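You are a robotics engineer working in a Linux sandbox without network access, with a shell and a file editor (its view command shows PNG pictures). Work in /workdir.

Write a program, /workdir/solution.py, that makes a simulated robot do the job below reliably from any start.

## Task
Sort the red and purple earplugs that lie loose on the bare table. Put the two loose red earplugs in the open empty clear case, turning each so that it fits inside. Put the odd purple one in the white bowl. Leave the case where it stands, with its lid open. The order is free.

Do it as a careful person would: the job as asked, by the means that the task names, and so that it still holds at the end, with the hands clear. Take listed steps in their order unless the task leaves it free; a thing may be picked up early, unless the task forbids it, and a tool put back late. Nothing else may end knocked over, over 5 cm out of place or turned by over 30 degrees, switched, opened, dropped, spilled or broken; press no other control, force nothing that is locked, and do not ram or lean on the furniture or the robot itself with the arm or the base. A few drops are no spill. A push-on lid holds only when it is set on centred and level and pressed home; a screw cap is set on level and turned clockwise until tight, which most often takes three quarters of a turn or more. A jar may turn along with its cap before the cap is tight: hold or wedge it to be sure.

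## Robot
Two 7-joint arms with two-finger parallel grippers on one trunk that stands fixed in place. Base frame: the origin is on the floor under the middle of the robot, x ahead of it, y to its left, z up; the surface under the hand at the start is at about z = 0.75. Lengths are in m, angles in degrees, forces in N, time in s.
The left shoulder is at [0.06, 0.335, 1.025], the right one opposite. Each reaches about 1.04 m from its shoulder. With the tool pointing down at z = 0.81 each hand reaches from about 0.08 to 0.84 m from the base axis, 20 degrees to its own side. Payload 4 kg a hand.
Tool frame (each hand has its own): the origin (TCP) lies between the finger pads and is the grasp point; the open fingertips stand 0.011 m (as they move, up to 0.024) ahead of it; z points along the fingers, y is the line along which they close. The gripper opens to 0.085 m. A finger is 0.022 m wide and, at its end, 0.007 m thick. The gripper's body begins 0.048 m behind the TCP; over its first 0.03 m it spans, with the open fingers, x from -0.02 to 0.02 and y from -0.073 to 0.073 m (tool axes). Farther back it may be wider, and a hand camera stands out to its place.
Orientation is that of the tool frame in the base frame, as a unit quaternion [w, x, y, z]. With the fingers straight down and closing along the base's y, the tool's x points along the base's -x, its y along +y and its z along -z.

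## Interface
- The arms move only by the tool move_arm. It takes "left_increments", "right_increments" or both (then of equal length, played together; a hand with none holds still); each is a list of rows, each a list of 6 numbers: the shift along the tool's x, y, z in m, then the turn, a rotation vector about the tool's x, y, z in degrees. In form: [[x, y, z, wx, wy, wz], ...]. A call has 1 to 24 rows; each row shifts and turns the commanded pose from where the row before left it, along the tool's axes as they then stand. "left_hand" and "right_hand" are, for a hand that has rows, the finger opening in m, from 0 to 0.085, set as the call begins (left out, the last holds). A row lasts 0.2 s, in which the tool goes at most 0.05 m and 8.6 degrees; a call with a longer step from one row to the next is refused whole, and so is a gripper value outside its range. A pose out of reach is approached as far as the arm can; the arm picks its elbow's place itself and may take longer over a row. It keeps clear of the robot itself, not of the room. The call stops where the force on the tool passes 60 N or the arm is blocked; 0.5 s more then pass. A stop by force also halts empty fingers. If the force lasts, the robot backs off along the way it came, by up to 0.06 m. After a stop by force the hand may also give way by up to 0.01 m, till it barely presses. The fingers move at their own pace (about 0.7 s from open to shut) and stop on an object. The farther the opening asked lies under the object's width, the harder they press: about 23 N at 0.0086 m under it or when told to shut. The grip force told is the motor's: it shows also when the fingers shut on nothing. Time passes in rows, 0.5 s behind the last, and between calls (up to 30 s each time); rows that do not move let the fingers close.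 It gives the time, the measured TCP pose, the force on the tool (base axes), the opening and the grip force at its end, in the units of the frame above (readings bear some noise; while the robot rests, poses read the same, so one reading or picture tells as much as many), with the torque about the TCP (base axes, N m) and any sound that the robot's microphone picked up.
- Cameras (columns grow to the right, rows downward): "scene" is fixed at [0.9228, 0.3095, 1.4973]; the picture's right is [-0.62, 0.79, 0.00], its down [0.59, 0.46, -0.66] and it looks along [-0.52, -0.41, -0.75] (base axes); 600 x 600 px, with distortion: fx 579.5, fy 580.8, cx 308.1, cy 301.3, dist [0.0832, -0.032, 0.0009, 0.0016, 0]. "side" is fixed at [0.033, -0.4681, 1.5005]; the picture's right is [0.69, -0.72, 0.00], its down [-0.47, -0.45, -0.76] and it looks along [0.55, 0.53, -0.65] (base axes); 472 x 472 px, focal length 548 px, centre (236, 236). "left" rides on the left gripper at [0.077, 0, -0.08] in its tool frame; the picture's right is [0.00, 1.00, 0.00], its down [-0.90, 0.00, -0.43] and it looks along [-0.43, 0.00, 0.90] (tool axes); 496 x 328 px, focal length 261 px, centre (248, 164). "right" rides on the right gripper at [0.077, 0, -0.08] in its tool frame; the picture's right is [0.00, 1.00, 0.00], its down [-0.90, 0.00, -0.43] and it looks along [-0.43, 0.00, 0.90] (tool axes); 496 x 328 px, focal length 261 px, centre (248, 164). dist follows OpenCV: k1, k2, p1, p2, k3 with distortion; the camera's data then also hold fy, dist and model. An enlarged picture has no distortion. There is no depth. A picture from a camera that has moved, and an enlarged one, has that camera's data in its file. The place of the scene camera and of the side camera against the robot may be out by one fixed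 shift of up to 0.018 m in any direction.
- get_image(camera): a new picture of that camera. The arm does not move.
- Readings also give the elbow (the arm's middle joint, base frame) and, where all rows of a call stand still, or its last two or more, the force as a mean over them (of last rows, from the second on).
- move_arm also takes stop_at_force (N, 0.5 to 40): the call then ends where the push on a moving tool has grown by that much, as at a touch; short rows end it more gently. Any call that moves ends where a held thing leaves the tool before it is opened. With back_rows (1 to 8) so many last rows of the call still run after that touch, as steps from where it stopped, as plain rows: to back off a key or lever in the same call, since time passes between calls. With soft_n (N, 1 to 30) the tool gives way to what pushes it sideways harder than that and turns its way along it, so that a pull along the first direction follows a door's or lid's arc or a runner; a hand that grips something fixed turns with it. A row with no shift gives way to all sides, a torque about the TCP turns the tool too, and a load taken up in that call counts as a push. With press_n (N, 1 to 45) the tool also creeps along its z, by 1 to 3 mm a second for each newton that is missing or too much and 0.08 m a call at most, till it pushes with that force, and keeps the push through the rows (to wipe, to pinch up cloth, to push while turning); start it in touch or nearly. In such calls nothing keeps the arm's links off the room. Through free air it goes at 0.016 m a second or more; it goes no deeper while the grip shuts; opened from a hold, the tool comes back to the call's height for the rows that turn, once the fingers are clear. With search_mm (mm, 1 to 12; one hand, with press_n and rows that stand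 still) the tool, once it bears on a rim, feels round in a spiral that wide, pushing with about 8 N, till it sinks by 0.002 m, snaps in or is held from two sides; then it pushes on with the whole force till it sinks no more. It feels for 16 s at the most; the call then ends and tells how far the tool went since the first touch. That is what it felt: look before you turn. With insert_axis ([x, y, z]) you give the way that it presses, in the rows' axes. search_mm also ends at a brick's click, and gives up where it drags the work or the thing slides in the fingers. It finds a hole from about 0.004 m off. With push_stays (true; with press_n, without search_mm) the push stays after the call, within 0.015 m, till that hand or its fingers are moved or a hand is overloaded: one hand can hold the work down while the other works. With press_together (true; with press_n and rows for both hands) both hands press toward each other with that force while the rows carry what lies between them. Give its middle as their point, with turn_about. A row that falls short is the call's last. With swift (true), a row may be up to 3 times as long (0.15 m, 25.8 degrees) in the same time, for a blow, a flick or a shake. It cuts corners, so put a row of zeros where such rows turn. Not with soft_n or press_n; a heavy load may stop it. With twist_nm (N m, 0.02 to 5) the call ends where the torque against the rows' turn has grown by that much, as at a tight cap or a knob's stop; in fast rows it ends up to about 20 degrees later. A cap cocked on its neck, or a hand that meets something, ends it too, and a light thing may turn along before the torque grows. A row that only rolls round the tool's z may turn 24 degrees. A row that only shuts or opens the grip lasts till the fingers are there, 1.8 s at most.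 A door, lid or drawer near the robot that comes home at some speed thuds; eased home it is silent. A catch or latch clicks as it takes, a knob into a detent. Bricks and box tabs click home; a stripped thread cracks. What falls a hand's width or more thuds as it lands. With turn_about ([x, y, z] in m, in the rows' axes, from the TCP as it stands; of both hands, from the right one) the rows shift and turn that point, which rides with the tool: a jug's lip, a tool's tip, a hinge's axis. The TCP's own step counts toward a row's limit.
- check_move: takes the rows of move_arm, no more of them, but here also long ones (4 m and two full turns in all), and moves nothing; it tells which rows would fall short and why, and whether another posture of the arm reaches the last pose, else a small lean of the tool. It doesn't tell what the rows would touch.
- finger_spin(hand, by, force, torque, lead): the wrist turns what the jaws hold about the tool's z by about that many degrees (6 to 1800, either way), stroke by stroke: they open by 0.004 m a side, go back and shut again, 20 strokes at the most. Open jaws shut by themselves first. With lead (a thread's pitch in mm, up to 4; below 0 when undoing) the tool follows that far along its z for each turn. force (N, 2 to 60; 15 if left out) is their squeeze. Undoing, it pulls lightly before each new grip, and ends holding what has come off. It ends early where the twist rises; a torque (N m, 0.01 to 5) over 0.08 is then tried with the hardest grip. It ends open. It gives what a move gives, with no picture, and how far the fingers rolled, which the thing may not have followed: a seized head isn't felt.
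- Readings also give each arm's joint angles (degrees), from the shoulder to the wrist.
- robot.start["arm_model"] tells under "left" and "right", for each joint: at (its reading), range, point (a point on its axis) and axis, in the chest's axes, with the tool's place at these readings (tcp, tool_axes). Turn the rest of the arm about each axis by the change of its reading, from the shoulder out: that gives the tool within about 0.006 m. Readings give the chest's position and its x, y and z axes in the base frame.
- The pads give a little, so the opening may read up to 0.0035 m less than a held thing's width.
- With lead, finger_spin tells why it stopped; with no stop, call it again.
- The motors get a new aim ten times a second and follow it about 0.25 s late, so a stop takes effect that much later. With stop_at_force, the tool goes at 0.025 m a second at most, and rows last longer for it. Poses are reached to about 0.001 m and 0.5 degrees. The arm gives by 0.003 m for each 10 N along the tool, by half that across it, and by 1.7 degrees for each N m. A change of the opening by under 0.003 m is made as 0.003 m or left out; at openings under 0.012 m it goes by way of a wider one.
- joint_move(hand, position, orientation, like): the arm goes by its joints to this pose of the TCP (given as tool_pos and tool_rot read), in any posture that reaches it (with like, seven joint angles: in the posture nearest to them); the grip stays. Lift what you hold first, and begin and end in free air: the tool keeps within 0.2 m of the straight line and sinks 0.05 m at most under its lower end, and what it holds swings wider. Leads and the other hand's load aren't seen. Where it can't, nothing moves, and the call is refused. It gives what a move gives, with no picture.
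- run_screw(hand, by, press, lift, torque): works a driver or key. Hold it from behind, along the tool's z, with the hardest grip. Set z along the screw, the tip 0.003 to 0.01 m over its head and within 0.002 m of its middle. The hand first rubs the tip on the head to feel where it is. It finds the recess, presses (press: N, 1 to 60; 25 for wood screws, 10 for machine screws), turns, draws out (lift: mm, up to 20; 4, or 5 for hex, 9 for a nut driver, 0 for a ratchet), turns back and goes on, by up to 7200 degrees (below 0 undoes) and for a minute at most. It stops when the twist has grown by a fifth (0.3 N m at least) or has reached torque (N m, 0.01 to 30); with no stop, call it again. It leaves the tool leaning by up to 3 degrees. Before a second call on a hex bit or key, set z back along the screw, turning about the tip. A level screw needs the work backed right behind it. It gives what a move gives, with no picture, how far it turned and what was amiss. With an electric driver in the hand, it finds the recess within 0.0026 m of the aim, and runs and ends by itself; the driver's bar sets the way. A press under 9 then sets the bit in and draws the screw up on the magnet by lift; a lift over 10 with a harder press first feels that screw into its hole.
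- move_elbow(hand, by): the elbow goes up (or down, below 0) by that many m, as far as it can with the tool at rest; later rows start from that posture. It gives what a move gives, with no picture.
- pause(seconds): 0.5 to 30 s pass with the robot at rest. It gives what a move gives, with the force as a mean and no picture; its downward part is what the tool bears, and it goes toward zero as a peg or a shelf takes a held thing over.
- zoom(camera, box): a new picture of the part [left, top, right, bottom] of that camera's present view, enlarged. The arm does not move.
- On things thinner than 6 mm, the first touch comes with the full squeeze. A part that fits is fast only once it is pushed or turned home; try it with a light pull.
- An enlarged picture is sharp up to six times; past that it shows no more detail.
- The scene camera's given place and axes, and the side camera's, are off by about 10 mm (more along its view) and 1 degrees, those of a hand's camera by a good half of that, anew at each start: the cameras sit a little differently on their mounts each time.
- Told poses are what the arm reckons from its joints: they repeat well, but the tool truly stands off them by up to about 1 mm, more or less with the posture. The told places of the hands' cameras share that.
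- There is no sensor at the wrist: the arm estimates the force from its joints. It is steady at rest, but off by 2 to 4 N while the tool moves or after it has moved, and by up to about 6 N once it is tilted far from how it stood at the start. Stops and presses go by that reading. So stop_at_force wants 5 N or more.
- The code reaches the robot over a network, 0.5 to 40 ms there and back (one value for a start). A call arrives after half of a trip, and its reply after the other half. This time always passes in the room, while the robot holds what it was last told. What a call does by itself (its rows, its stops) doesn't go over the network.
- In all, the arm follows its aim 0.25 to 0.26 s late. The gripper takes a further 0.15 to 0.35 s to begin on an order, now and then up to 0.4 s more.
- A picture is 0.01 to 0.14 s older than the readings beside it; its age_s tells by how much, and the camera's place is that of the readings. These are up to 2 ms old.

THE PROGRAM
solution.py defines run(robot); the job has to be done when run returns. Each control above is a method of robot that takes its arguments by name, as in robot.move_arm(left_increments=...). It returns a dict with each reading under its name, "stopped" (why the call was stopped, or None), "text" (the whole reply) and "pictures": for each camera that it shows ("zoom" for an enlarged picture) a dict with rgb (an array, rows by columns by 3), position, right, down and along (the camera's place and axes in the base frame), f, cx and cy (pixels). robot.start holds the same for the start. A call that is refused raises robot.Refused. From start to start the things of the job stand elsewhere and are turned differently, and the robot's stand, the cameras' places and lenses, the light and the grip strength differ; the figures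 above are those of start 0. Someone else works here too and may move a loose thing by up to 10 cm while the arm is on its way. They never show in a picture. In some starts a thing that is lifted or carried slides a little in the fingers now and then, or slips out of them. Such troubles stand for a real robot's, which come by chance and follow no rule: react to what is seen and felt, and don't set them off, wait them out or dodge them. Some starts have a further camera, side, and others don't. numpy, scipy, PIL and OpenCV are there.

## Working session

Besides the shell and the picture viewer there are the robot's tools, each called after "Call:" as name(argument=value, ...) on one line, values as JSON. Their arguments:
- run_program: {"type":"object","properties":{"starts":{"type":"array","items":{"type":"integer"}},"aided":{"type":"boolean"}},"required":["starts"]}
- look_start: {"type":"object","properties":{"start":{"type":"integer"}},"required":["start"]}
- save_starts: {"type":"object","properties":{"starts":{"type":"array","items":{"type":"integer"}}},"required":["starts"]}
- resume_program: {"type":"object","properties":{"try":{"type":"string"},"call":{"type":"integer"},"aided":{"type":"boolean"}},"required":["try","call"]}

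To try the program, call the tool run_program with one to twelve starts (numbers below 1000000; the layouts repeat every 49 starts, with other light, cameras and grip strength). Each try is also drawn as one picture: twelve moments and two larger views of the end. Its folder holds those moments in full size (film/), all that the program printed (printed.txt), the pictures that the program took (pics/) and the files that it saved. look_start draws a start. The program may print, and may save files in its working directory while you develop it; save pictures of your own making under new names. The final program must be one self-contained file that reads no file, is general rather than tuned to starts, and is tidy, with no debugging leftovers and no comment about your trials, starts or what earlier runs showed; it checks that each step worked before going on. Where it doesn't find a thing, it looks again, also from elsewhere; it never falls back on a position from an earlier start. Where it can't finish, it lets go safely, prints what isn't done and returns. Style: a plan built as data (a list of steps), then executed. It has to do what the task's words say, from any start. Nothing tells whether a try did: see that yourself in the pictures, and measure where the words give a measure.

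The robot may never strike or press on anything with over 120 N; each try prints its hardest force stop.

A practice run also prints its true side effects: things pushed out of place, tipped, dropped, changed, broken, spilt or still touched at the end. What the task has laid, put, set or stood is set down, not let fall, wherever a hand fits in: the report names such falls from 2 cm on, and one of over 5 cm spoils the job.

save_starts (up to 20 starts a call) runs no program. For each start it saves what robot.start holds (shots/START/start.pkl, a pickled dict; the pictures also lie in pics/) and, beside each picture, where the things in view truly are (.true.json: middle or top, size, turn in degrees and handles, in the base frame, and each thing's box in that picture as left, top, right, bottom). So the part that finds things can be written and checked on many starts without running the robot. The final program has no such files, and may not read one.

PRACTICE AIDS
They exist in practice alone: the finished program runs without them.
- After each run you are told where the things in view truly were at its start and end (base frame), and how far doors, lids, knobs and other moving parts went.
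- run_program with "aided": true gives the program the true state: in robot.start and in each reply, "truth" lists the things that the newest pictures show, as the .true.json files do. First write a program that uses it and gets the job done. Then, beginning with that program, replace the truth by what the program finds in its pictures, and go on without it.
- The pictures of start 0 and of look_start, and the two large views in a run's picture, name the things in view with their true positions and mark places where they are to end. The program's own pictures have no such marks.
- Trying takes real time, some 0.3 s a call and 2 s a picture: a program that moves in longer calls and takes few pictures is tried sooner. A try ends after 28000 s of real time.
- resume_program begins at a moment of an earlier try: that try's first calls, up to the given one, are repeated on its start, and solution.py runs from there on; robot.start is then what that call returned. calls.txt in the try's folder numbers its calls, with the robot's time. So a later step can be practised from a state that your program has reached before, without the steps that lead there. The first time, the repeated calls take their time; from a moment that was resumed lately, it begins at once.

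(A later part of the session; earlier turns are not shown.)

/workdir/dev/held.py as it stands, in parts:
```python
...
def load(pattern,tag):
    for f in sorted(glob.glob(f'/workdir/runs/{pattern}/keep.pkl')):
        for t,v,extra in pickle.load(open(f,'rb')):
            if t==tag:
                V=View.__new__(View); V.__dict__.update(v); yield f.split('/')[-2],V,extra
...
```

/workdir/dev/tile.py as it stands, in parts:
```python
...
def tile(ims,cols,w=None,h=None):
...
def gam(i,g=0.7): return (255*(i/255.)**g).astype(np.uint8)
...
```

```bash
cd /workdir && ls runs | tail -20 && cat dev/held.py && for s in 5 18 13; do echo == $s; head -60 runs/011_start$s/log.txt | cut -c1-260; done
```

```text
008_start27
008_start5
008_start7
009_start0
009_start1
009_start7
010_start0
010_start7
011_start1
011_start10
011_start13
011_start18
011_start2
011_start21
011_start24
011_start27
011_start3
011_start4
011_start5
011_start6
import sys,pickle,glob; sys.path.insert(0,'dev')
from lib import *; from tile import *
def load(pattern,tag):
    for f in sorted(glob.glob(f'/workdir/runs/{pattern}/keep.pkl')):
        for t,v,extra in pickle.load(open(f,'rb')):
            if t==tag:
                V=View.__new__(View); V.__dict__.update(v); yield f.split('/')[-2],V,extra
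if __name__=='__main__':
    ims=[]
    for name,V,(p,h,*_) in load(sys.argv[1],'held'):
        pose=Pose(p['tip'],p['yaw'],p['lean']); held=Plug(**h)
        im=gam(V.rgb[...,::-1].copy(),0.55)
        cv2.polylines(im,[cv2.convexHull(V.project(pose.world(held.points())).round().astype(np.int32))],True,(0,255,0),1)
        for px in V.blobs(held.colour):
            for e in outline_of(V,px): cv2.circle(im,tuple(e.astype(int)),1,(255,255,255),-1)
        im=np.ascontiguousarray(im[:,98:398]); cv2.putText(im,name[4:],(3,15),0,0.5,(0,255,255),1); ims.append(im)
    cv2.imwrite('dev/a.png',tile(ims,int(sys.argv[2]) if len(sys.argv)>2 else 6))
== 5
[6 t20 c6] leads {red: [[ 0.565 -0.126  0.755], [0.577 0.153 0.755]], purple: [[0.572 0.334 0.755]], case: [[0.799 0.085 0.761], [0.288 0.407 0.761]], bowl: [[0.698 0.048 0.756]]}
[22 t44 c7] calibration left [-7.7  -0.72 12.84 -0.22 -0.69 -0.15 -3.37 -2.64] [0.03 0.16 0.43 0.47 0.26 0.23 0.16]
[24 t48 c7] bowl [0.664 0.04  0.756] 0.8692
[31 t58 c8] plugs purple [1.16 1.14] misfit 0.15 [Plug(p [532.1 336.9 755.4] yaw 39 pitch -1 doubt 0.0)]
[31 t58 c8] grip Grip(Pose([532.1 336.9 751.7] yaw 39 lean [0. 0.]) open 0.022 held Plug(p [ 0.   0.  -3.8] yaw 0 pitch 0 doubt 0.0) sq True cost 2.1) plug Plug(p [532.1 336.9 755.5] yaw 39 pitch 0 doubt 0.0)
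[34 t61 c8] last look [-0.063 -0.019  0.   ]
[36 t65 c8] at grip [-0.216 -0.138  0.2  ] None
[37 t66 c8] shut 0.0092 10.7
[40 t72 c8] bowl again [2. 0. 0.] 0.6879
[42 t77 c8] release Pose([664.   40.  761.9] yaw -8 lean [0. 0.]) [ 0.3   -0.859 -0.5  ] 0.0092 None
[46 t82 c8] bowl [0.664 0.04  0.756] 0.6853
[54 t99 c10] case guesses [Case([768.8  78.4] yaw 137.0 s 0.057), Case([742.9 101.4] yaw -39.9 s 0.036), Case([768.8  78.6] yaw -43.9 s 0.029), Case([768.8  78.7] yaw 46.3 s 0.029), Case([768.8  78.7] yaw -133.7 s 0.028)]
[58 t106 c12] case Case([769.3  78. ] yaw 136.7 s 0.180) Case([768.8  78.6] yaw 137.3 s 0.187) [0.11, 0.12, 0.18, 0.32]
[65 t119 c12] plugs red [1.16 1.17] misfit 0.12 [Plug(r [ 527.7 -140.1  755.5] yaw -26 pitch -1 doubt 0.0)]
[65 t119 c13] grip Grip(Pose([ 527.7 -140.2  751.7] yaw -26 lean [0. 0.]) open 0.022 held Plug(r [ 0.   0.  -3.8] yaw 0 pitch 0 doubt 0.0) sq True cost 1.9) plug Plug(r [ 527.7 -140.2  755.5] yaw -26 pitch 0 doubt 0.0)
[68 t124 c13] last look [0.471 0.142 0.   ]
[70 t129 c13] at grip [ 0.728 -0.112  0.   ] None
[71 t130 c13] shut 0.0085 10.4
[74 t136 c14] case again [-0.089  0.392  0.   ] 0.3602 0.1992
[78 t141 c14] release Pose([763.8  83.6 768. ] yaw 47 lean [ 4. -4.]) [ 0.158  0.107 -0.001] 0.0085 None
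[84 t152 c17] case Case([769.4  77.9] yaw 136.6 s 0.158) Case([769.   78.5] yaw 137.2 s 0.166) [0.1, 0.15, 0.16, 0.29]
[84 t152 c17] plugs red [1.13 1.15] misfit 0.17 [Plug(r [761.2  79.9 759.7] yaw 46 pitch -34 doubt 0.0)]
[93 t169 c20] plugs red [1.14 1.17] misfit 0.13 [Plug(r [761.2  80.1 759.8] yaw 46 pitch -33 doubt 0.0)]
[93 t169 c24] grip None plug Plug(r [761.2  80.1 759.8] yaw 46 pitch -33 doubt 0.0)
[93 t169 c24] PRINT the first red earplug in the case: the left hand finds no grip on the red earplug
[102 t186 c26] plugs red [1.15 1.17] misfit 0.2 [Plug(r [760.9  80.  759.1] yaw 46 pitch -33 doubt 0.0)]
[102 t186 c30] grip None plug Plug(r [760.9  80.  759.1] yaw 46 pitch -33 doubt 0.0)
[102 t186 c30] PRINT the first red earplug in the case: the left hand finds no grip on the red earplug
[111 t204 c32] plugs red [1.14 1.17] misfit 0.21 [Plug(r [760.8  80.  758.9] yaw 46 pitch -33 doubt 0.0)]
[111 t204 c36] grip None plug Plug(r [760.8  80.  758.9] yaw 46 pitch -33 doubt 0.0)
[111 t204 c36] PRINT the first red earplug in the case: the left hand finds no grip on the red earplug
[120 t220 c38] plugs red [1.14 1.17] misfit 0.16 [Plug(r [761.   80.  759.1] yaw 46 pitch -33 doubt 0.0)]
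[120 t220 c43] grip None plug Plug(r [761.   80.  759.1] yaw 46 pitch -33 doubt 0.0)
[120 t220 c43] PRINT the first red earplug in the case: the left hand finds no grip on the red earplug
[129 t240 c47] plugs red [1.15 1.17] misfit 0.18 [Plug(r [761.1  79.9 760. ] yaw 46 pitch -33 doubt 0.0)]
[129 t240 c52] grip None plug Plug(r [761.1  79.9 760. ] yaw 46 pitch -33 doubt 0.0)
[129 t240 c52] PRINT the first red earplug in the case: the left hand finds no grip on the red earplug
[138 t258 c54] plugs red [1.15 1.17] misfit 0.16 [Plug(r [761.1  79.9 759.6] yaw 46 pitch -33 doubt 0.0)]
[138 t258 c59] grip None plug Plug(r [761.1  79.9 759.6] yaw 46 pitch -33 doubt 0.0)
[138 t258 c59] PRINT the first red earplug in the case: the left hand finds no grip on the red earplug
[147 t276 c61] plugs red [1.14 1.17] misfit 0.16 [Plug(r [761.2  80.  759.5] yaw 46 pitch -33 doubt 0.0)]
[147 t276 c65] grip None plug Plug(r [761.2  80.  759.5] yaw 46 pitch -33 doubt 0.0)
[147 t276 c65] PRINT the first red earplug in the case: the left hand finds no grip on the red earplug
[156 t293 c67] plugs red [1.14 1.18] misfit 0.15 [Plug(r [761.2  80.  759.7] yaw 46 pitch -33 doubt 0.0)]
[156 t293 c70] grip None plug Plug(r [761.2  80.  759.7] yaw 46 pitch -33 doubt 0.0)
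[156 t293 c70] PRINT the second red earplug in the case: the left hand finds no grip on the red earplug
[165 t309 c72] plugs red [1.14 1.17] misfit 0.19 [Plug(r [761.   80.  759.5] yaw 46 pitch -33 doubt 0.0)]
[165 t309 c75] grip None plug Plug(r [761.   80.  759.5] yaw 46 pitch -33 doubt 0.0)
[165 t309 c75] PRINT the second red earplug in the case: the left hand finds no grip on the red earplug
[174 t325 c77] plugs red [1.14 1.17] misfit 0.23 [Plug(r [760.9  79.9 759.2] yaw 46 pitch -33 doubt 0.0)]
[174 t325 c80] grip None plug Plug(r [760.9  79.9 759.2] yaw 46 pitch -33 doubt 0.0)
[174 t325 c80] PRINT the second red earplug in the case: the left hand finds no grip on the red earplug
[183 t341 c82] plugs red [1.14 1.17] misfit 0.15 [Plug(r [761.5  80.  760.5] yaw 46 pitch -34 doubt 0.0)]
[183 t341 c86] grip None plug Plug(r [761.5  80.  760.5] yaw 46 pitch -34 doubt 0.0)
[183 t341 c86] PRINT the second red earplug in the case: the left hand finds no grip on the red earplug
[192 t359 c89] plugs red [1.14 1.18] misfit 0.18 [Plug(r [760.8  80.  759.3] yaw 46 pitch -33 doubt 0.0)]
[192 t359 c95] grip None plug Plug(r [760.8  80.  759.3] yaw 46 pitch -33 doubt 0.0)
[192 t359 c95] PRINT the second red earplug in the case: the left hand finds no grip on the red earplug
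[201 t379 c98] plugs red [1.14 1.18] misfit 0.19 [Plug(r [761.1  79.8 760.2] yaw 46 pitch -34 doubt 0.0)]
[201 t379 c104] grip None plug Plug(r [761.1  79.8 760.2] yaw 46 pitch -34 doubt 0.0)
== 18
[6 t17 c5] leads {red: [[ 0.477 -0.1    0.755], [0.666 0.299 0.755]], purple: [[0.736 0.095 0.755]], case: [[ 0.756 -0.081  0.761], [ 0.806 -0.055  0.761], [0.954 0.186 0.761]], bowl: [[ 0.548 -0.224  0.756]]}
[22 t42 c7] calibration left [-2.76 -1.33 14.21  0.34  0.11 -0.34 -2.98  1.78] [0.02 0.06 0.07 0.13 0.07 0.09 0.14]
[24 t46 c7] bowl [ 0.54  -0.234  0.756] 0.862
[31 t56 c7] plugs purple [1.15 1.11] misfit 0.12 [Plug(p [741.   86.8 755.2] yaw 39 pitch 1 doubt 0.0)]
[31 t56 c7] grip Grip(Pose([741.   86.8 752.3] yaw 39 lean [2. 2.]) open 0.022 held Plug(p [ 0.2  0.  -3.2] yaw 0 pitch 3 doubt 0.0) sq True cost 2.6) plug Plug(p [741.   86.8 755.5] yaw 39 pitch 0 doubt 0.0)
[34 t59 c7] last look [0.332 0.025 0.   ]
[36 t64 c7] at grip [ 0.48   0.105 -0.541] None
[37 t65 c7] shut 0.0085 11.5
[40 t71 c7] bowl again [2. 0. 0.] 0.8045
[42 t76 c7] release Pose([ 540.2 -234.2  762.5] yaw 47 lean [ 6. -2.]) [-0.658  0.041 -0.195] 0.0085 None
[46 t81 c7] bowl [ 0.54  -0.234  0.756] 0.7635
[64 t108 c10] calibration right [-2.   -3.51 16.02 -0.13 -0.32  0.78  0.63  4.04] [0.06 0.14 0.08 0.12 0.24 0.37 0.12]
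[66 t112 c11] case guesses [Case([756.2 -93.8] yaw 21.8 s 0.061), Case([786.5 -81.8] yaw -158.7 s 0.047), Case([756.2 -93.7] yaw -159.2 s 0.031), Case([756.1 -93.8] yaw 110.4 s 0.031), Case([756.2 -93.7] yaw -69.0 s 0.030)]
[70 t121 c15] case Case([755.  -93.3] yaw 21.9 s 0.197) Case([755.2 -93.1] yaw 21.0 s 0.203) [0.11, 0.19, 0.2, 0.36]
[77 t135 c16] plugs red [1.12 1.13] misfit 0.16 [Plug(r [ 473.8 -105.   755.2] yaw 96 pitch 5 doubt 0.0)]
[77 t135 c16] grip Grip(Pose([ 473.9 -104.9  751.7] yaw -83 lean [0. 0.]) open 0.022 held Plug(r [ 0.   0.  -3.8] yaw -180 pitch 0 doubt 0.0) sq True cost 1.7) plug Plug(r [ 473.9 -104.9  755.5] yaw 97 pitch 0 doubt 0.0)
[81 t143 c16] last look [0.165 0.552 0.   ]
[83 t148 c16] at grip [0.075 0.932 0.301] None
[84 t150 c16] shut 0.008 14.7
[87 t156 c17] case again [0.252 0.24  0.   ] -0.06409 0.1879
[91 t160 c17] release Pose([752.8 -85.9 763. ] yaw 21 lean [3. 1.]) [-0.658 -0.703  0.462] 0.008 None
[97 t171 c20] case Case([755.2 -93.2] yaw 21.8 s 0.166) Case([755.3 -92.9] yaw 21.0 s 0.196) [0.08, 0.1, 0.17, 0.34]
[97 t171 c20] plugs red [1.13 1.03] misfit 0.11 [Plug(r [754.1 -85.7 759.9] yaw -158 pitch -28 doubt 0.0)]
[106 t187 c22] plugs red [1.15 1.05] misfit 0.12 [Plug(r [754.  -85.8 759.6] yaw -158 pitch -28 doubt 0.0)]
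[106 t187 c26] grip None plug Plug(r [754.  -85.8 759.6] yaw -158 pitch -28 doubt 0.0)
[106 t187 c26] PRINT the first red earplug in the case: the right hand finds no grip on the red earplug
[115 t204 c28] plugs red [1.15 1.05] misfit 0.12 [Plug(r [753.8 -85.9 759.6] yaw -158 pitch -28 doubt 0.0)]
[115 t204 c33] grip None plug Plug(r [753.8 -85.9 759.6] yaw -158 pitch -28 doubt 0.0)
[115 t204 c33] PRINT the first red earplug in the case: the right hand finds no grip on the red earplug
[124 t222 c35] plugs red [1.15 1.05] misfit 0.11 [Plug(r [754.1 -85.8 760. ] yaw -158 pitch -29 doubt 0.0)]
[124 t222 c42] grip None plug Plug(r [754.1 -85.8 760. ] yaw -158 pitch -29 doubt 0.0)
[124 t222 c42] PRINT the first red earplug in the case: the right hand finds no grip on the red earplug
[133 t242 c44] plugs red [1.15 1.05] misfit 0.11 [Plug(r [754.  -85.7 759.8] yaw -158 pitch -28 doubt 0.0)]
[133 t242 c49] grip None plug Plug(r [754.  -85.7 759.8] yaw -158 pitch -28 doubt 0.0)
[133 t242 c49] PRINT the first red earplug in the case: the right hand finds no grip on the red earplug
[142 t260 c51] plugs red [1.15 1.05] misfit 0.12 [Plug(r [754.2 -85.7 760.5] yaw -158 pitch -28 doubt 0.0)]
[142 t260 c54] grip Grip(Pose([754.2 -85.7 761.8] yaw 15 lean [1. 9.]) open 0.024 held Plug(r [-0.1  0.   1.3] yaw -180 pitch 25 doubt 0.0) sq True cost 11.0) plug Plug(r [754.2 -85.7 760.5] yaw -158 pitch -28 doubt 0.0)
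[145 t267 c54] last look [ 0.29  -0.225  0.   ]
[147 t272 c54] at grip [-0.179 -0.838  0.312] None
[148 t273 c54] shut 0.0064 0
[148 t273 c54] PRINT the first red earplug in the case: the red earplug is not in the fingers
[158 t286 c55] plugs red [1.18 1.11] misfit 0.15 [Plug(r [753.5 -84.  757.2] yaw -155 pitch -3 doubt 0.0)]
[158 t286 c59] grip None plug Plug(r [753.3 -84.1 755.5] yaw -156 pitch 0 doubt 0.0)
[158 t286 c59] PRINT the first red earplug in the case: the right hand finds no grip on the red earplug
[167 t303 c60] plugs red [1.18 1.11] misfit 0.17 [Plug(r [753.7 -84.2 758. ] yaw -155 pitch -5 doubt 0.0)]
[167 t303 c64] grip None plug Plug(r [753.7 -84.2 758. ] yaw -155 pitch -5 doubt 0.0)
[167 t303 c64] PRINT the first red earplug in the case: the right hand finds no grip on the red earplug
[176 t319 c65] plugs red [1.17 1.11] misfit 0.15 [Plug(r [753.5 -84.3 757.4] yaw -155 pitch -4 doubt 0.0)]
[176 t319 c69] grip None plug Plug(r [753.3 -84.4 755.5] yaw -156 pitch 0 doubt 0.0)
[176 t319 c69] PRINT the second red earplug in the case: the right hand finds no grip on the red earplug
[185 t335 c71] plugs red [1.17 1.12] misfit 0.14 [Plug(r [753.8 -84.1 757.4] yaw -156 pitch -3 doubt 0.0)]
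[185 t335 c77] grip None plug Plug(r [753.5 -84.2 755.5] yaw -156 pitch 0 doubt 0.0)
[185 t335 c77] PRINT the second red earplug in the case: the right hand finds no grip on the red earplug
[194 t355 c80] plugs red [1.17 1.11] misfit 0.17 [Plug(r [753.6 -84.1 757.4] yaw -156 pitch -4 doubt 0.0)]
[194 t355 c87] grip None plug Plug(r [753.3 -84.3 755.5] yaw -156 pitch 0 doubt 0.0)
[194 t355 c87] PRINT the second red earplug in the case: the right hand finds no grip on the red earplug
[203 t376 c89] plugs red [1.17 1.11] misfit 0.17 [Plug(r [753.6 -84.2 757.6] yaw -155 pitch -4 doubt 0.0)]
[203 t376 c96] grip None plug Plug(r [753.3 -84.4 755.5] yaw -156 pitch 0 doubt 0.0)
[203 t376 c96] PRINT the second red earplug in the case: the right hand finds no grip on the red earplug
[212 t396 c98] plugs red [1.17 1.11] misfit 0.15 [Plug(r [753.3 -84.2 757.2] yaw -156 pitch -5 doubt 0.0)]
== 13
[6 t19 c5] leads {red: [[0.831 0.141 0.755], [0.733 0.389 0.756]], purple: [[0.541 0.218 0.755]], case: [[0.555 0.058 0.761], [ 0.998 -0.007  0.761], [0.588 0.01  0.761]], bowl: [[0.718 0.076 0.756]]}
[22 t43 c5] calibration left [ 2.23 -3.32  6.99  0.68 -0.42  0.05  0.02  1.65] [0.03 0.15 0.22 0.14 0.19 0.11 0.04]
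[24 t46 c5] bowl [0.712 0.062 0.756] 0.904
[31 t56 c6] plugs purple [1.14 1.14] misfit 0.12 [Plug(p [538.2 210.7 754.9] yaw 1 pitch -1 doubt 0.0)]
[31 t56 c6] grip Grip(Pose([538.4 210.7 751.7] yaw 0 lean [0. 0.]) open 0.022 held Plug(p [ 0.   0.  -3.8] yaw 0 pitch 0 doubt 0.0) sq True cost 1.6) plug Plug(p [538.4 210.7 755.5] yaw 0 pitch 0 doubt 0.0)
[34 t60 c6] last look [0.361 0.183 0.   ]
[36 t64 c6] at grip [0.445 0.276 0.401] None
[37 t66 c6] shut 0.0079 12.9
[40 t70 c6] bowl again [2. 0. 0.] 0.7246
[42 t75 c6] release Pose([712.   62.  761.9] yaw -12 lean [0. 0.]) [-0.059 -0.391  0.   ] 0.0079 None
[46 t80 c6] bowl [0.712 0.062 0.756] 0.8222
[50 t85 c8] case guesses [Case([546.8  47.7] yaw -121.5 s 0.050), Case([527.7  17.8] yaw 56.2 s 0.029), Case([546.8  47.7] yaw 148.3 s 0.020), Case([546.7  47.6] yaw -31.2 s 0.019), Case([546.7  47.7] yaw 61.2 s 0.019)]
[54 t92 c11] case Case([547.3  47.4] yaw -121.5 s 0.160) Case([547.1  48.3] yaw -121.4 s 0.144) [0.08, 0.14, 0.15, 0.28]
[61 t106 c11] plugs red [1.14 1.09] misfit 0.11 [Plug(r [826.8 127.5 754.2] yaw -126 pitch -1 doubt 0.0)]
[61 t106 c12] grip Grip(Pose([829.9 130.1 756.7] yaw 40 lean [21. 17.]) open 0.026 held Plug(r [-4.1  0.  -0.8] yaw -180 pitch -27 doubt 0.0) sq True cost 10.3) plug Plug(r [826.9 127.6 755.5] yaw -126 pitch 0 doubt 0.0)
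[64 t111 c13] last look [-0.047  0.03   0.   ]
[66 t116 c13] at grip [-0.34  -0.194  0.126] None
[67 t118 c13] shut 0.0079 13.5
[70 t124 c13] case again [-0.044  0.036  0.   ] -0.01802 0.1571
[74 t129 c13] release Pose([542.9  55.2 767.4] yaw 59 lean [14. 23.]) [ 0.141 -0.193 -0.066] 0.0077 None
[80 t140 c16] case Case([547.6  47.7] yaw -121.7 s 0.138) Case([547.3  48.5] yaw -121.4 s 0.123) [0.08, 0.09, 0.12, 0.26]
[80 t140 c17] plugs red [1.18 1.02] misfit 0.12 [Plug(r [542.9  54.7 760. ] yaw -122 pitch -29 doubt 0.0)]
[89 t157 c18] plugs red [1.19 1.01] misfit 0.13 [Plug(r [542.7  54.7 759.9] yaw -122 pitch -29 doubt 0.0)]
[89 t157 c21] grip Grip(Pose([542.7  54.7 762. ] yaw 58 lean [-3.  2.]) open 0.022 held Plug(r [0.  0.  2.2] yaw -180 pitch 29 doubt 0.0) sq True cost 6.4) plug Plug(r [542.7  54.7 759.9] yaw -122 pitch -29 doubt 0.0)
[92 t163 c22] last look [-0.158  0.104  0.   ]
[94 t167 c22] at grip [-0.642  0.237  0.406] None
[95 t168 c22] shut 0.0091 6
[98 t172 c22] case again [-0.26  1.64  0.  ] 1.762 0.1202
[102 t177 c22] release Pose([541.4  54.6 767.9] yaw 58 lean [-16. -26.]) [ 0.021  0.504 -0.289] 0.0091 None
[108 t188 c25] case Case([547.3  47.7] yaw -121.1 s 0.147) Case([546.9  48.6] yaw -120.6 s 0.123) [0.08, 0.12, 0.13, 0.26]
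[108 t188 c25] plugs red [1.18 1.1 ] misfit 0.16 [Plug(r [541.3  54.1 757.7] yaw -121 pitch 0 doubt 0.0)]
[112 t196 c26] slot 3.972 [  0.09   6.   760.7 ] -0.9005
[119 t208 c27] plugs red [1.14 1.12] misfit 0.12 [Plug(r [734.1 380.7 754.2] yaw 20 pitch -0 doubt 0.0)]
[119 t208 c27] grip Grip(Pose([734.5 380.6 751.7] yaw 20 lean [0. 0.]) open 0.022 held Plug(r [ 0.   0.  -3.8] yaw 0 pitch 0 doubt 0.0) sq True cost 1.8) plug Plug(r [734.5 380.6 755.5] yaw 20 pitch 0 doubt 0.0)
[122 t212 c27] last look [0.399 0.35  0.   ]
[124 t216 c27] at grip [0.559 0.735 0.7  ] None
[125 t218 c27] shut 0.0089 7.8
[126 t219 c28] slot 3.972 [  0.09   6.   760.7 ] -0.9005
[126 t219 c29] slot 3.972 [  0.09   6.   760.7 ] -0.9005
[128 t225 c29] case again [-0.237  0.383  0.   ] 0.2749 0.1144
[132 t230 c29] release Pose([552.   45.4 764.2] yaw 58 lean [0. 0.]) [-0.268  0.388  0.1  ] 0.0089 None
[138 t242 c32] case Case([547.4  47.8] yaw -121.2 s 0.140) Case([547.   48.8] yaw -120.6 s 0.111) [0.07, 0.08, 0.12, 0.25]
[138 t242 c36] plugs red [2.41 2.36] misfit 0.2 [Plug(r [541.5  54.1 758.1] yaw -120 pitch 2 doubt 0.0), Plug(r [550.5  43.4 757.4] yaw 58 pitch -6 doubt 0.0)]
[140 t254 c36] PRINT done: the purple earplug in the white bowl
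[140 t254 c36] PRINT done: the first red earplug in the case
[140 t254 c36] PRINT done: the second red earplug in the case
```

```bash
cd /workdir && python3 dev/held.py '011_*' 7
```

```text
(no output)
```

View /workdir/dev/a.png

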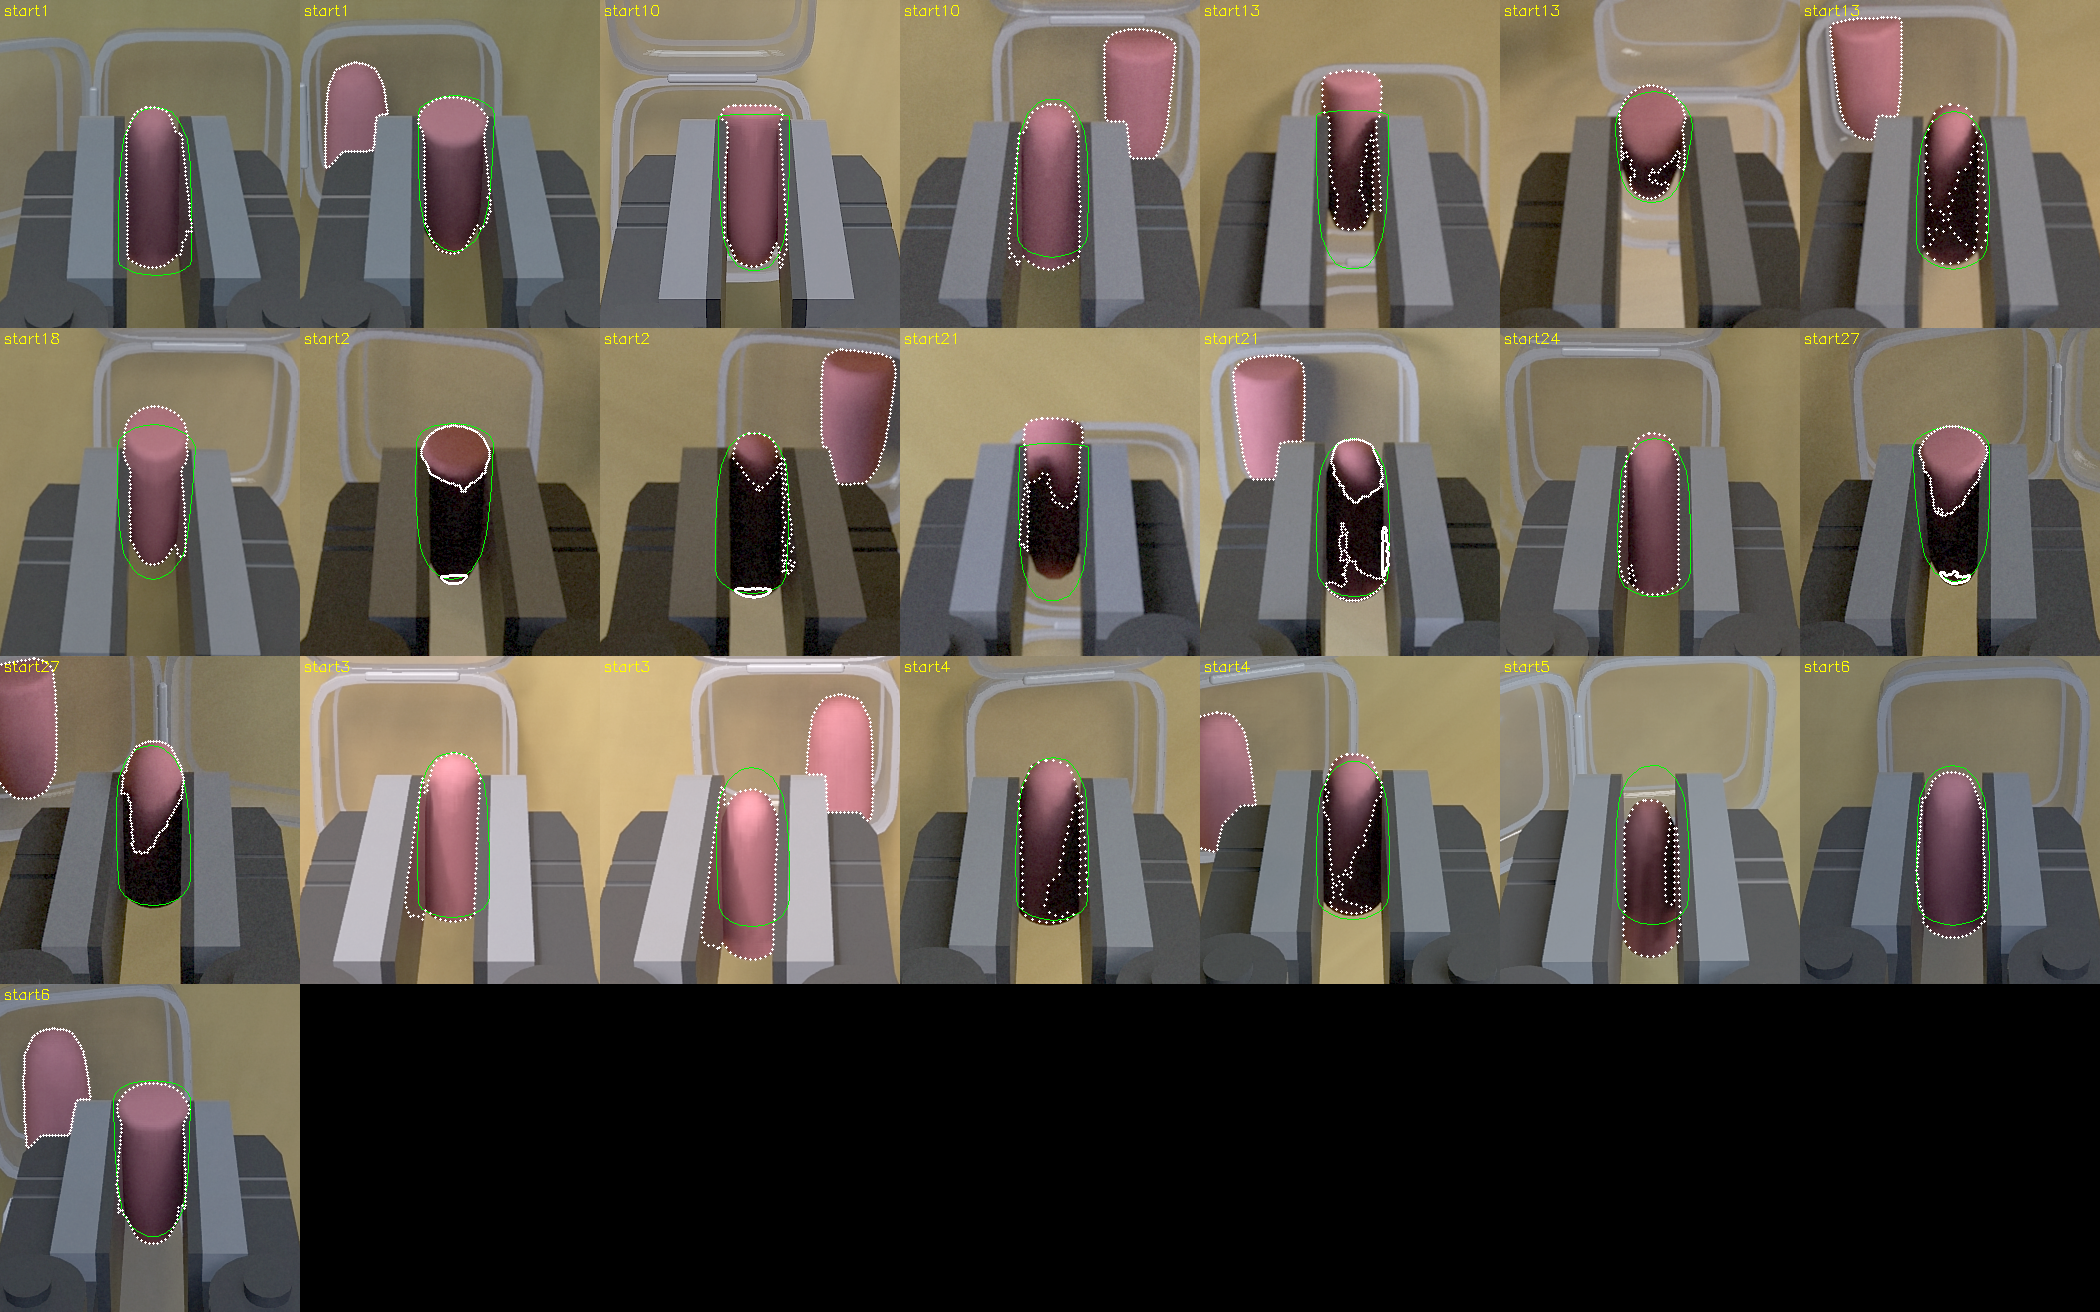

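```bash
cd /workdir && cat dev/tile.py; ls runs/011_start18 runs/011_start18/pics | head -60; sed -n 80,100p runs/011_start18/calls.txt | cut -c1-200; cat > dev/t11.py <<'E'
import sys; sys.path.insert(0,'dev')
from held import *
ims=[]
for pat in ('011_start18','011_start5','011_start13','011_start21'):
    name,V,(p,h,*_)=next(load(pat,'held'))
    ims.append(cv2.resize(np.ascontiguousarray(gam(V.rgb[...,::-1].copy(),0.55)[20:320,148:348]),None,fx=2.4,fy=2.4,interpolation=cv2.INTER_CUBIC))
cv2.imwrite('dev/a.png',tile(ims,4))
E
python3 dev/t11.py
```

```text
import sys,cv2,numpy as np
def tile(ims,cols,w=None,h=None):
    h=h or max(i.shape[0] for i in ims); w=w or max(i.shape[1] for i in ims)
    out=[]
    for i in ims:
        s=min(w/i.shape[1],h/i.shape[0])
        if abs(s-1)>1e-6: i=cv2.resize(i,None,fx=s,fy=s,interpolation=cv2.INTER_AREA if s<1 else cv2.INTER_CUBIC)
        if i.ndim==2: i=cv2.cvtColor(i,cv2.COLOR_GRAY2BGR)
        c=np.zeros((h,w,3),np.uint8); c[:min(h,i.shape[0]),:min(w,i.shape[1])]=i[:h,:w]; out.append(c)
    while len(out)%cols: out.append(np.zeros((h,w,3),np.uint8))
    return np.vstack([np.hstack(out[k:k+cols]) for k in range(0,len(out),cols)])
def gam(i,g=0.7): return (255*(i/255.)**g).astype(np.uint8)
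if __name__=='__main__':
    o,cols=sys.argv[1],int(sys.argv[2])
    cv2.imwrite(o,gam(tile([cv2.imread(f) for f in sys.argv[3:]],cols)))
runs/011_start18:
calls.txt
film
film.png
keep.pkl
log.txt
pics
printed.txt
solution.py

runs/011_start18/pics:
000_left.json
000_left.png
000_right.json
000_right.png
000_scene.json
000_scene.png
000_side.json
000_side.png
007_scene.json
007_scene.png
008_side.json
008_side.png
011_left.json
011_left.png
013_zoom.json
013_zoom.png
015_zoom.json
015_zoom.png
018_zoom.json
018_zoom.png
020_zoom.json
020_zoom.png
022_zoom.json
022_zoom.png
025_zoom.json
025_zoom.png
027_zoom.json
027_zoom.png
030_left.json
030_left.png
033_left.json
033_left.png
036_zoom.json
036_zoom.png
038_zoom.json
038_zoom.png
042_zoom.json
042_zoom.png
050_left.json
050_left.png
057_left.json
057_left.png
063_right.json
063_right.png
065_zoom.json
065_zoom.png
067_zoom.json
067_zoom.png
070_zoom.json
80 142.8 s move_arm
81 142.8 s zoom
82 145.9 s move_arm
83 147.6 s move_arm
84 149.5 s move_arm
85 151.0 s move_arm
86 155.8 s move_arm
87 155.8 s zoom
88 157.2 s move_arm
89 157.2 s zoom
90 158.7 s move_arm
91 160.5 s move_arm
92 161.8 s move_arm
93 163.5 s move_arm
94 166.8 s move_arm
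95 166.8 s zoom
96 171.0 s move_arm
97 171.0 s zoom
98 176.5 s move_arm
99 176.5 s get_image
100 179.3 s move_arm
```

View /workdir/dev/a.png

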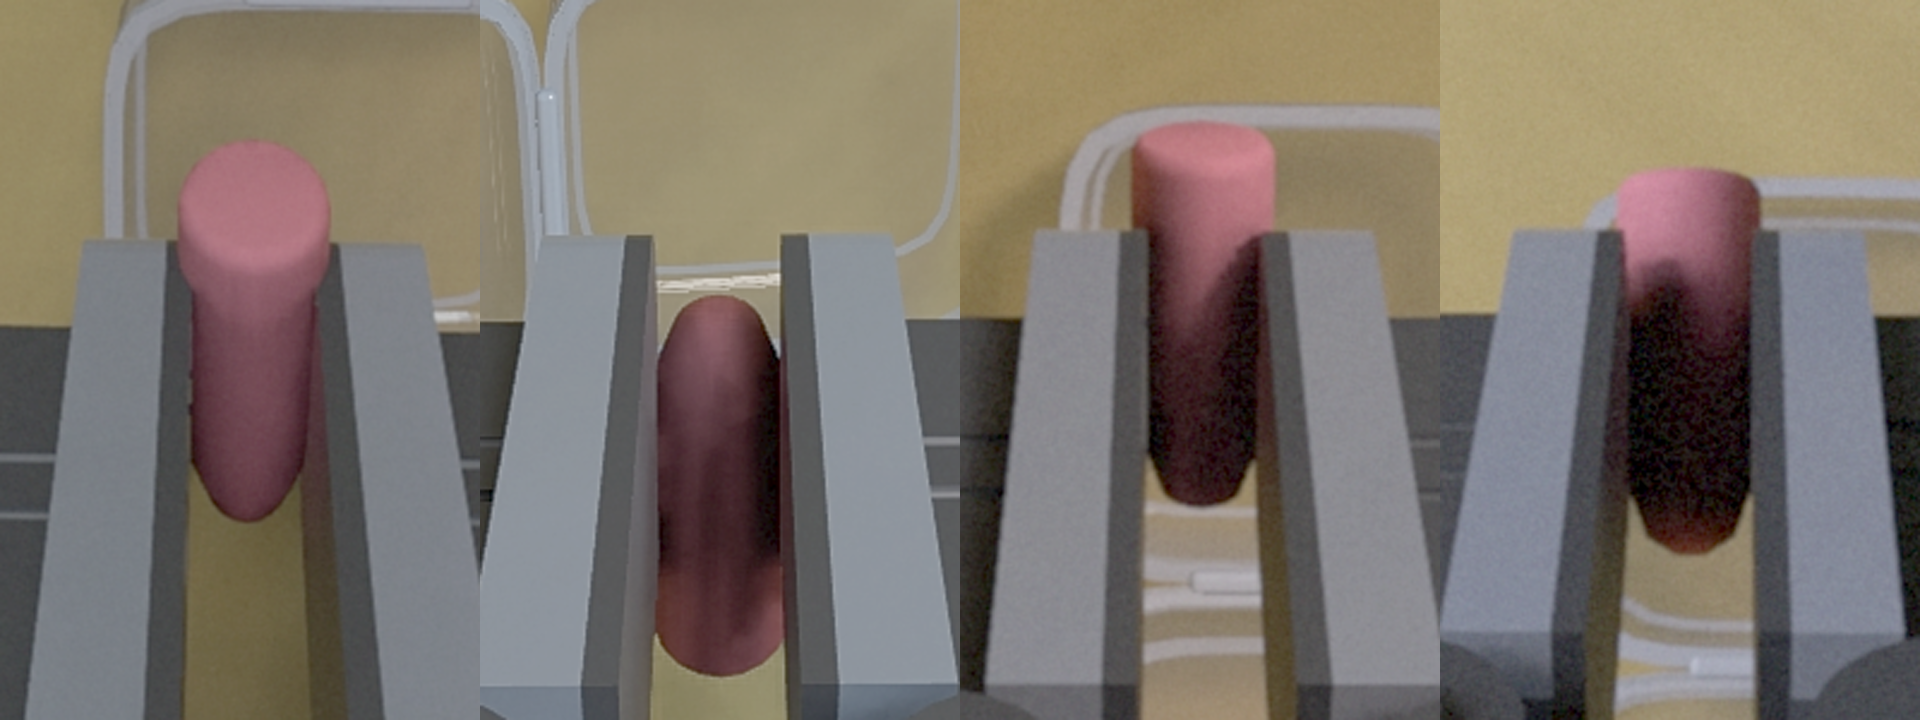

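```bash
cd /workdir && sed -n 1,45p runs/011_start2/log.txt | cut -c1-230; echo; cat runs/011_start24/log.txt | cut -c1-260; cat runs/011_start2/pics/013_zoom.json; ls runs/011_start2/pics | grep png | tr '\n' ' '
```

```text
[6 t16 c7] leads {red: [[ 0.53  -0.002  0.755], [0.764 0.16  0.756]], purple: [[0.611 0.155 0.755]], case: [[0.749 0.011 0.761]], bowl: [[ 0.556 -0.116  0.756]]}
[22 t41 c8] calibration left [-2.43 -4.98 -0.88  0.18 -0.23  0.41 -3.54  4.04] [0.08 0.11 0.06 0.16 0.14 0.12 0.09]
[24 t45 c8] bowl [ 0.552 -0.13   0.756] 0.8543
[31 t55 c8] plugs purple [1.13 1.14] misfit 0.11 [Plug(p [606.9 144.6 756.6] yaw 145 pitch -1 doubt 0.0)]
[31 t55 c8] grip Grip(Pose([606.6 144.5 751.7] yaw -35 lean [0. 0.]) open 0.022 held Plug(p [ 0.   0.  -3.8] yaw -180 pitch 0 doubt 0.0) sq True cost 2.0) plug Plug(p [606.6 144.5 755.5] yaw 145 pitch 0 doubt 0.0)
[34 t60 c8] last look [-0.229  0.229  0.   ]
[36 t65 c8] at grip [-0.04   0.159 -0.199] None
[37 t66 c8] shut 0.0092 4.8
[40 t72 c8] bowl again [2. 0. 0.] 0.7274
[42 t76 c8] release Pose([ 552.  -130.   761.9] yaw 26 lean [0. 0.]) [-0.053 -0.089  0.1  ] 0.0092 None
[46 t81 c8] bowl [ 0.552 -0.13   0.756] 0.7944
[50 t86 c10] case guesses [Case([746.7  -0.6] yaw 108.5 s 0.054), Case([735.8  29.8] yaw -70.1 s 0.038), Case([746.6  -0.5] yaw -72.1 s 0.025), Case([746.6  -0.5] yaw -162.5 s 0.025), Case([746.6  -0.5] yaw 18.8 s 0.024)]
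[54 t93 c12] case Case([746.4  -1.4] yaw 108.3 s 0.178) Case([746.7  -1.4] yaw 108.5 s 0.174) [0.14, 0.16, 0.17, 0.32]
[61 t106 c13] plugs red [1.13 1.15] misfit 0.15 [Plug(r [526.5 -13.2 755.9] yaw 125 pitch 3 doubt 0.0)]
[61 t106 c13] grip Grip(Pose([526.4 -13.2 751.7] yaw -55 lean [0. 0.]) open 0.022 held Plug(r [ 0.   0.  -3.8] yaw -180 pitch 0 doubt 0.0) sq True cost 1.7) plug Plug(r [526.4 -13.2 755.5] yaw 125 pitch 0 doubt 0.0)
[64 t112 c13] last look [-0.174  0.189  0.   ]
[66 t116 c13] at grip [0.146 0.063 0.   ] None
[67 t118 c13] shut 0.0083 9.5
[70 t122 c13] case again [ 0.297 -0.227  0.   ] -0.3687 0.1876
[74 t127 c13] release Pose([740.5  -3.7 764.4] yaw -72 lean [11.  4.]) [-0.195  0.164 -0.541] 0.0083 None
[80 t136 c17] case Case([746.5  -1.2] yaw 108.3 s 0.170) Case([746.8  -1.4] yaw 108.7 s 0.153) [0.12, 0.15, 0.16, 0.31]
[80 t136 c17] plugs red [1.16 1.16] misfit 0.15 [Plug(r [741.3  -4.8 758.5] yaw 108 pitch 3 doubt 0.0)]
[82 t143 c18] slot 2.939 [  0.04  -7.   760.7 ] 0.3139
[82 t143 c19] slot 2.939 [  0.04  -7.   760.7 ] 0.3139
[89 t154 c20] plugs red [1.15 1.15] misfit 0.12 [Plug(r [762.9 149.4 756.3] yaw -20 pitch 1 doubt 0.0)]
[89 t154 c20] grip Grip(Pose([762.7 149.4 752.3] yaw -19 lean [ 3. -1.]) open 0.022 held Plug(r [ 0.2  0.  -3.2] yaw 0 pitch 3 doubt 0.0) sq True cost 2.2) plug Plug(r [762.7 149.4 755.5] yaw -19 pitch 0 doubt 0.0)
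[92 t159 c20] last look [ 0.199 -0.38   0.   ]
[94 t164 c20] at grip [ 0.658 -0.474 -0.038] None
[95 t165 c20] shut 0.0083 9.9
[96 t167 c21] slot 2.939 [  0.04  -7.   760.7 ] 0.3139
[96 t167 c21] slot 2.939 [  0.04  -7.   760.7 ] 0.3139
[98 t170 c21] case again [ 0.16  -0.063  0.   ] -0.4253 0.166
[102 t175 c21] release Pose([754.    1.1 768. ] yaw -71 lean [12.  1.]) [-0.933  0.078 -0.948] 0.0083 None
[108 t184 c25] case Case([746.7  -1.4] yaw 108.1 s 0.147) Case([746.6  -1.5] yaw 108.7 s 0.147) [0.08, 0.14, 0.15, 0.29]
[108 t184 c28] plugs red [2.44 2.34] misfit 0.23 [Plug(r [741.6  -4.5 759.4] yaw 110 pitch -8 doubt 0.0), Plug(r [754.    3.7 760.6] yaw -71 pitch -14 doubt 0.0)]
[126 t220 c30] calibration right [ 5.32  2.81 -9.68 -0.5   0.06 -2.39  1.55 -3.69] [1.37 3.99 0.43 9.49 7.8  4.83 9.99]
[126 t220 c30] PRINT the second red earplug in the case: the pictures of the red earplug do not agree
[148 t261 c34] calibration right [  5.     1.68 -11.29  -0.65  -0.25  -1.67   1.21  -1.12] [0.78 3.92 0.42 8.93 8.63 5.21 9.16]
[148 t261 c34] PRINT the second red earplug in the case: the pictures of the red earplug do not agree
[156 t271 c34] leads {red: [[0.749 0.009 0.756]], purple: [[ 0.552 -0.13   0.766], [0.607 0.145 0.756]], case: [[ 0.747 -0.001  0.761]], bowl: [[ 0.552 -0.13   0.756]]}
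[174 t302 c36] calibration right [  6.2    2.44 -12.92  -0.49   0.03  -2.07   1.89  -2.3 ] [ 1.16  2.83  0.4   8.74  8.64  5.3  10.36]
[174 t302 c36] PRINT the second red earplug in the case: the pictures of the red earplug do not agree
[180 t312 c37] leads {red: [[0.749 0.009 0.756]], purple: [[ 0.552 -0.13   0.766], [0.607 0.145 0.756]], case: [[ 0.747 -0.001  0.761]], bowl: [[ 0.552 -0.13   0.756]]}
[198 t342 c38] calibration right [  5.03   1.98 -11.93  -0.75  -0.17  -1.58   1.8   -2.27] [0.79 4.   0.39 8.92 8.44 5.21 9.57]
[198 t342 c38] PRINT the second red earplug in the case: the pictures of the red earplug do not agree

[6 t17 c5] leads {red: [[ 0.559 -0.133  0.755], [0.864 0.129 0.755]], purple: [[0.577 0.179 0.755]], case: [[0.655 0.085 0.761], [ 0.934 -0.065  0.761], [ 0.934 -0.01   0.761], [0.27  0.518 0.761]], bowl: [[ 0.462 -0.264  0.756]]}
[22 t41 c6] calibration left [  5.14   2.11 -10.38   0.52   0.28   0.34   2.51  -0.72] [0.04 0.15 0.13 0.12 0.21 0.13 0.12]
[24 t45 c6] bowl [ 0.486 -0.266  0.756] 0.5398
[31 t56 c7] plugs purple [1.14 1.15] misfit 0.15 [Plug(p [596.1 166.5 755.5] yaw -33 pitch 0 doubt 0.0)]
[31 t56 c7] grip Grip(Pose([596.1 166.5 751.7] yaw -33 lean [0. 0.]) open 0.022 held Plug(p [ 0.   0.  -3.8] yaw 0 pitch 0 doubt 0.0) sq True cost 2.2) plug Plug(p [596.1 166.5 755.5] yaw -33 pitch 0 doubt 0.0)
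[34 t61 c7] last look [0.294 0.14  0.   ]
[36 t65 c7] at grip [ 0.247 -0.085  0.3  ] None
[37 t67 c7] shut 0.0091 6.5
[40 t73 c7] bowl again [2. 2. 0.] 0.7227
[42 t78 c7] release Pose([ 486.3 -266.2  761.9] yaw 53 lean [ 5. -4.]) [ 0.601 -0.302 -0.158] 0.0091 None
[46 t84 c7] bowl [ 0.488 -0.266  0.756] 0.8795
[54 t103 c10] case guesses [Case([671.7  74.7] yaw -3.9 s 0.062), Case([703.9  72.2] yaw 175.5 s 0.046), Case([671.6  74.7] yaw -92.5 s 0.032), Case([671.8  74.7] yaw 179.7 s 0.030), Case([671.6  74.6] yaw 87.8 s 0.029)]
[58 t111 c15] case Case([671.5  74.8] yaw -3.5 s 0.199) Case([671.2  74.9] yaw -4.2 s 0.192) [0.08, 0.1, 0.19, 0.34]
[65 t126 c15] plugs red [1.15 1.12] misfit 0.12 [Plug(r [ 580.  -140.3  755.8] yaw -67 pitch -0 doubt 0.0)]
[65 t126 c16] grip Grip(Pose([ 579.9 -140.3  751.7] yaw -67 lean [0. 0.]) open 0.022 held Plug(r [ 0.   0.  -3.8] yaw 0 pitch 0 doubt 0.0) sq True cost 1.9) plug Plug(r [ 579.9 -140.3  755.5] yaw -67 pitch 0 doubt 0.0)
[68 t133 c16] last look [ 0.224 -0.166  0.   ]
[70 t138 c16] at grip [ 0.129 -0.113  0.6  ] None
[71 t139 c16] shut 0.0084 12.5
[74 t144 c16] case again [-0.187 -0.163  0.   ] 0.2028 0.1855
[78 t149 c16] release Pose([670.7  67.2 762.4] yaw -4 lean [0. 0.]) [-0.069 -0.103  0.301] 0.0084 None
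[84 t158 c20] case Case([671.3  74.7] yaw -3.6 s 0.180) Case([671.4  74.9] yaw -4.2 s 0.184) [0.08, 0.1, 0.18, 0.32]
[84 t158 c20] plugs red [1.17 1.15] misfit 0.12 [Plug(r [669.3  67.3 757.5] yaw -2 pitch -0 doubt 0.0)]
[101 t195 c22] plugs red [1.12 1.12] misfit 0.11 [Plug(r [878.1 119.8 755. ] yaw 75 pitch 2 doubt 0.0)]
[101 t195 c22] grip Grip(Pose([885.8 117.8 756.2] yaw -15 lean [23. -6.]) open 0.036 held Plug(r [-7.6 -0.  -2.6] yaw -90 pitch 0 doubt 0.0) sq False cost 16.9) plug Plug(r [878.  119.9 755.5] yaw 75 pitch 0 doubt 0.0)
[104 t200 c22] last look [-0.107 -0.343  0.   ]
[106 t205 c22] at grip [-0.333 -0.567 -0.171] None
[107 t207 c22] shut 0.0164 24.3
[107 t207 c22] PRINT the second red earplug in the case: the red earplug is not in the fingers
[108 t207 c22] STOPPED move_arm stopped in row 2 (left hand): the held thing left the tool; the commanded pose is now the measured one
[109 t209 c22] STOPPED move_arm stopped in row 6 (left hand): the held thing left the tool; the commanded pose is now the measured one
{"position": [0.6586, 0.1407, 1.02], "right": [-0.0004, -1.0, 0.0066], "down": [-0.9046, 0.0032, 0.4262], "along": [-0.4262, -0.0058, -0.9046], "f": 950.0, "cx": 251.6, "cy": 426.4, "age_s": 0.05}000_left.png 000_right.png 000_scene.png 000_side.png 007_scene.png 008_side.png 011_left.png 013_zoom.png 015_zoom.png 018_zoom.png 020_zoom.png 022_zoom.png 025_zoom.png 027_zoom.png 029_left.png 033_left.png 035_zoom.png 038_zoom.png 042_zoom.png 050_left.png 057_left.png 060_left.png 062_left.png 065_zoom.png 067_zoom.png 071_left.png 074_zoom.png 076_zoom.png 080_zoom.png 088_zoom.png 090_zoom.png 097_zoom.png 099_zoom.png 102_left.png 105_left.png 108_zoom.png 110_zoom.png 114_zoom.png 121_zoom.png 123_zoom.png 130_zoom.png 132_zoom.png 135_left.png 140_zoom.png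 142_zoom.png 144_zoom.png 146_zoom.png 148_zoom.png 151_zoom.png 153_zoom.png 155_right.png 160_left.png 164_zoom.png 167_zoom.png 169_zoom.png 171_zoom.png 173_zoom.png 175_zoom.png 178_zoom.png 180_right.png 182_right.png 185_scene.png 186_side.png 188_left.png 193_zoom.png 195_zoom.png 197_zoom.png 199_zoom.png 201_zoom.png 203_zoom.png 205_zoom.png 208_right.png 211_scene.png 212_side.png 214_left.png 218_zoom.png 221_zoom.png 223_zoom.png 225_zoom.png 227_zoom.png 229_zoom.png 231_zoom.png 233_right.png 237_scene.png 238_side.png 240_left.png 244_zoom.png 247_zoom.png 249_zoom.png 251_zoom.png 253_zoom.png 255_zoom.png 257_zoom.png 259_right.png 263_scene.png 264_side.png 266_left.png 270_zoom.png 272_zoom.png 275_zoom.png 277_zoom.png 279_zoom.png 281_zoom.png 283_zoom.png 285_right.png 288_scene.png 289_side.png 291_left.png 295_zoom.png 297_zoom.png 299_zoom.png 301_zoom.png 304_zoom.png 306_zoom.png 308_zoom.png 
```

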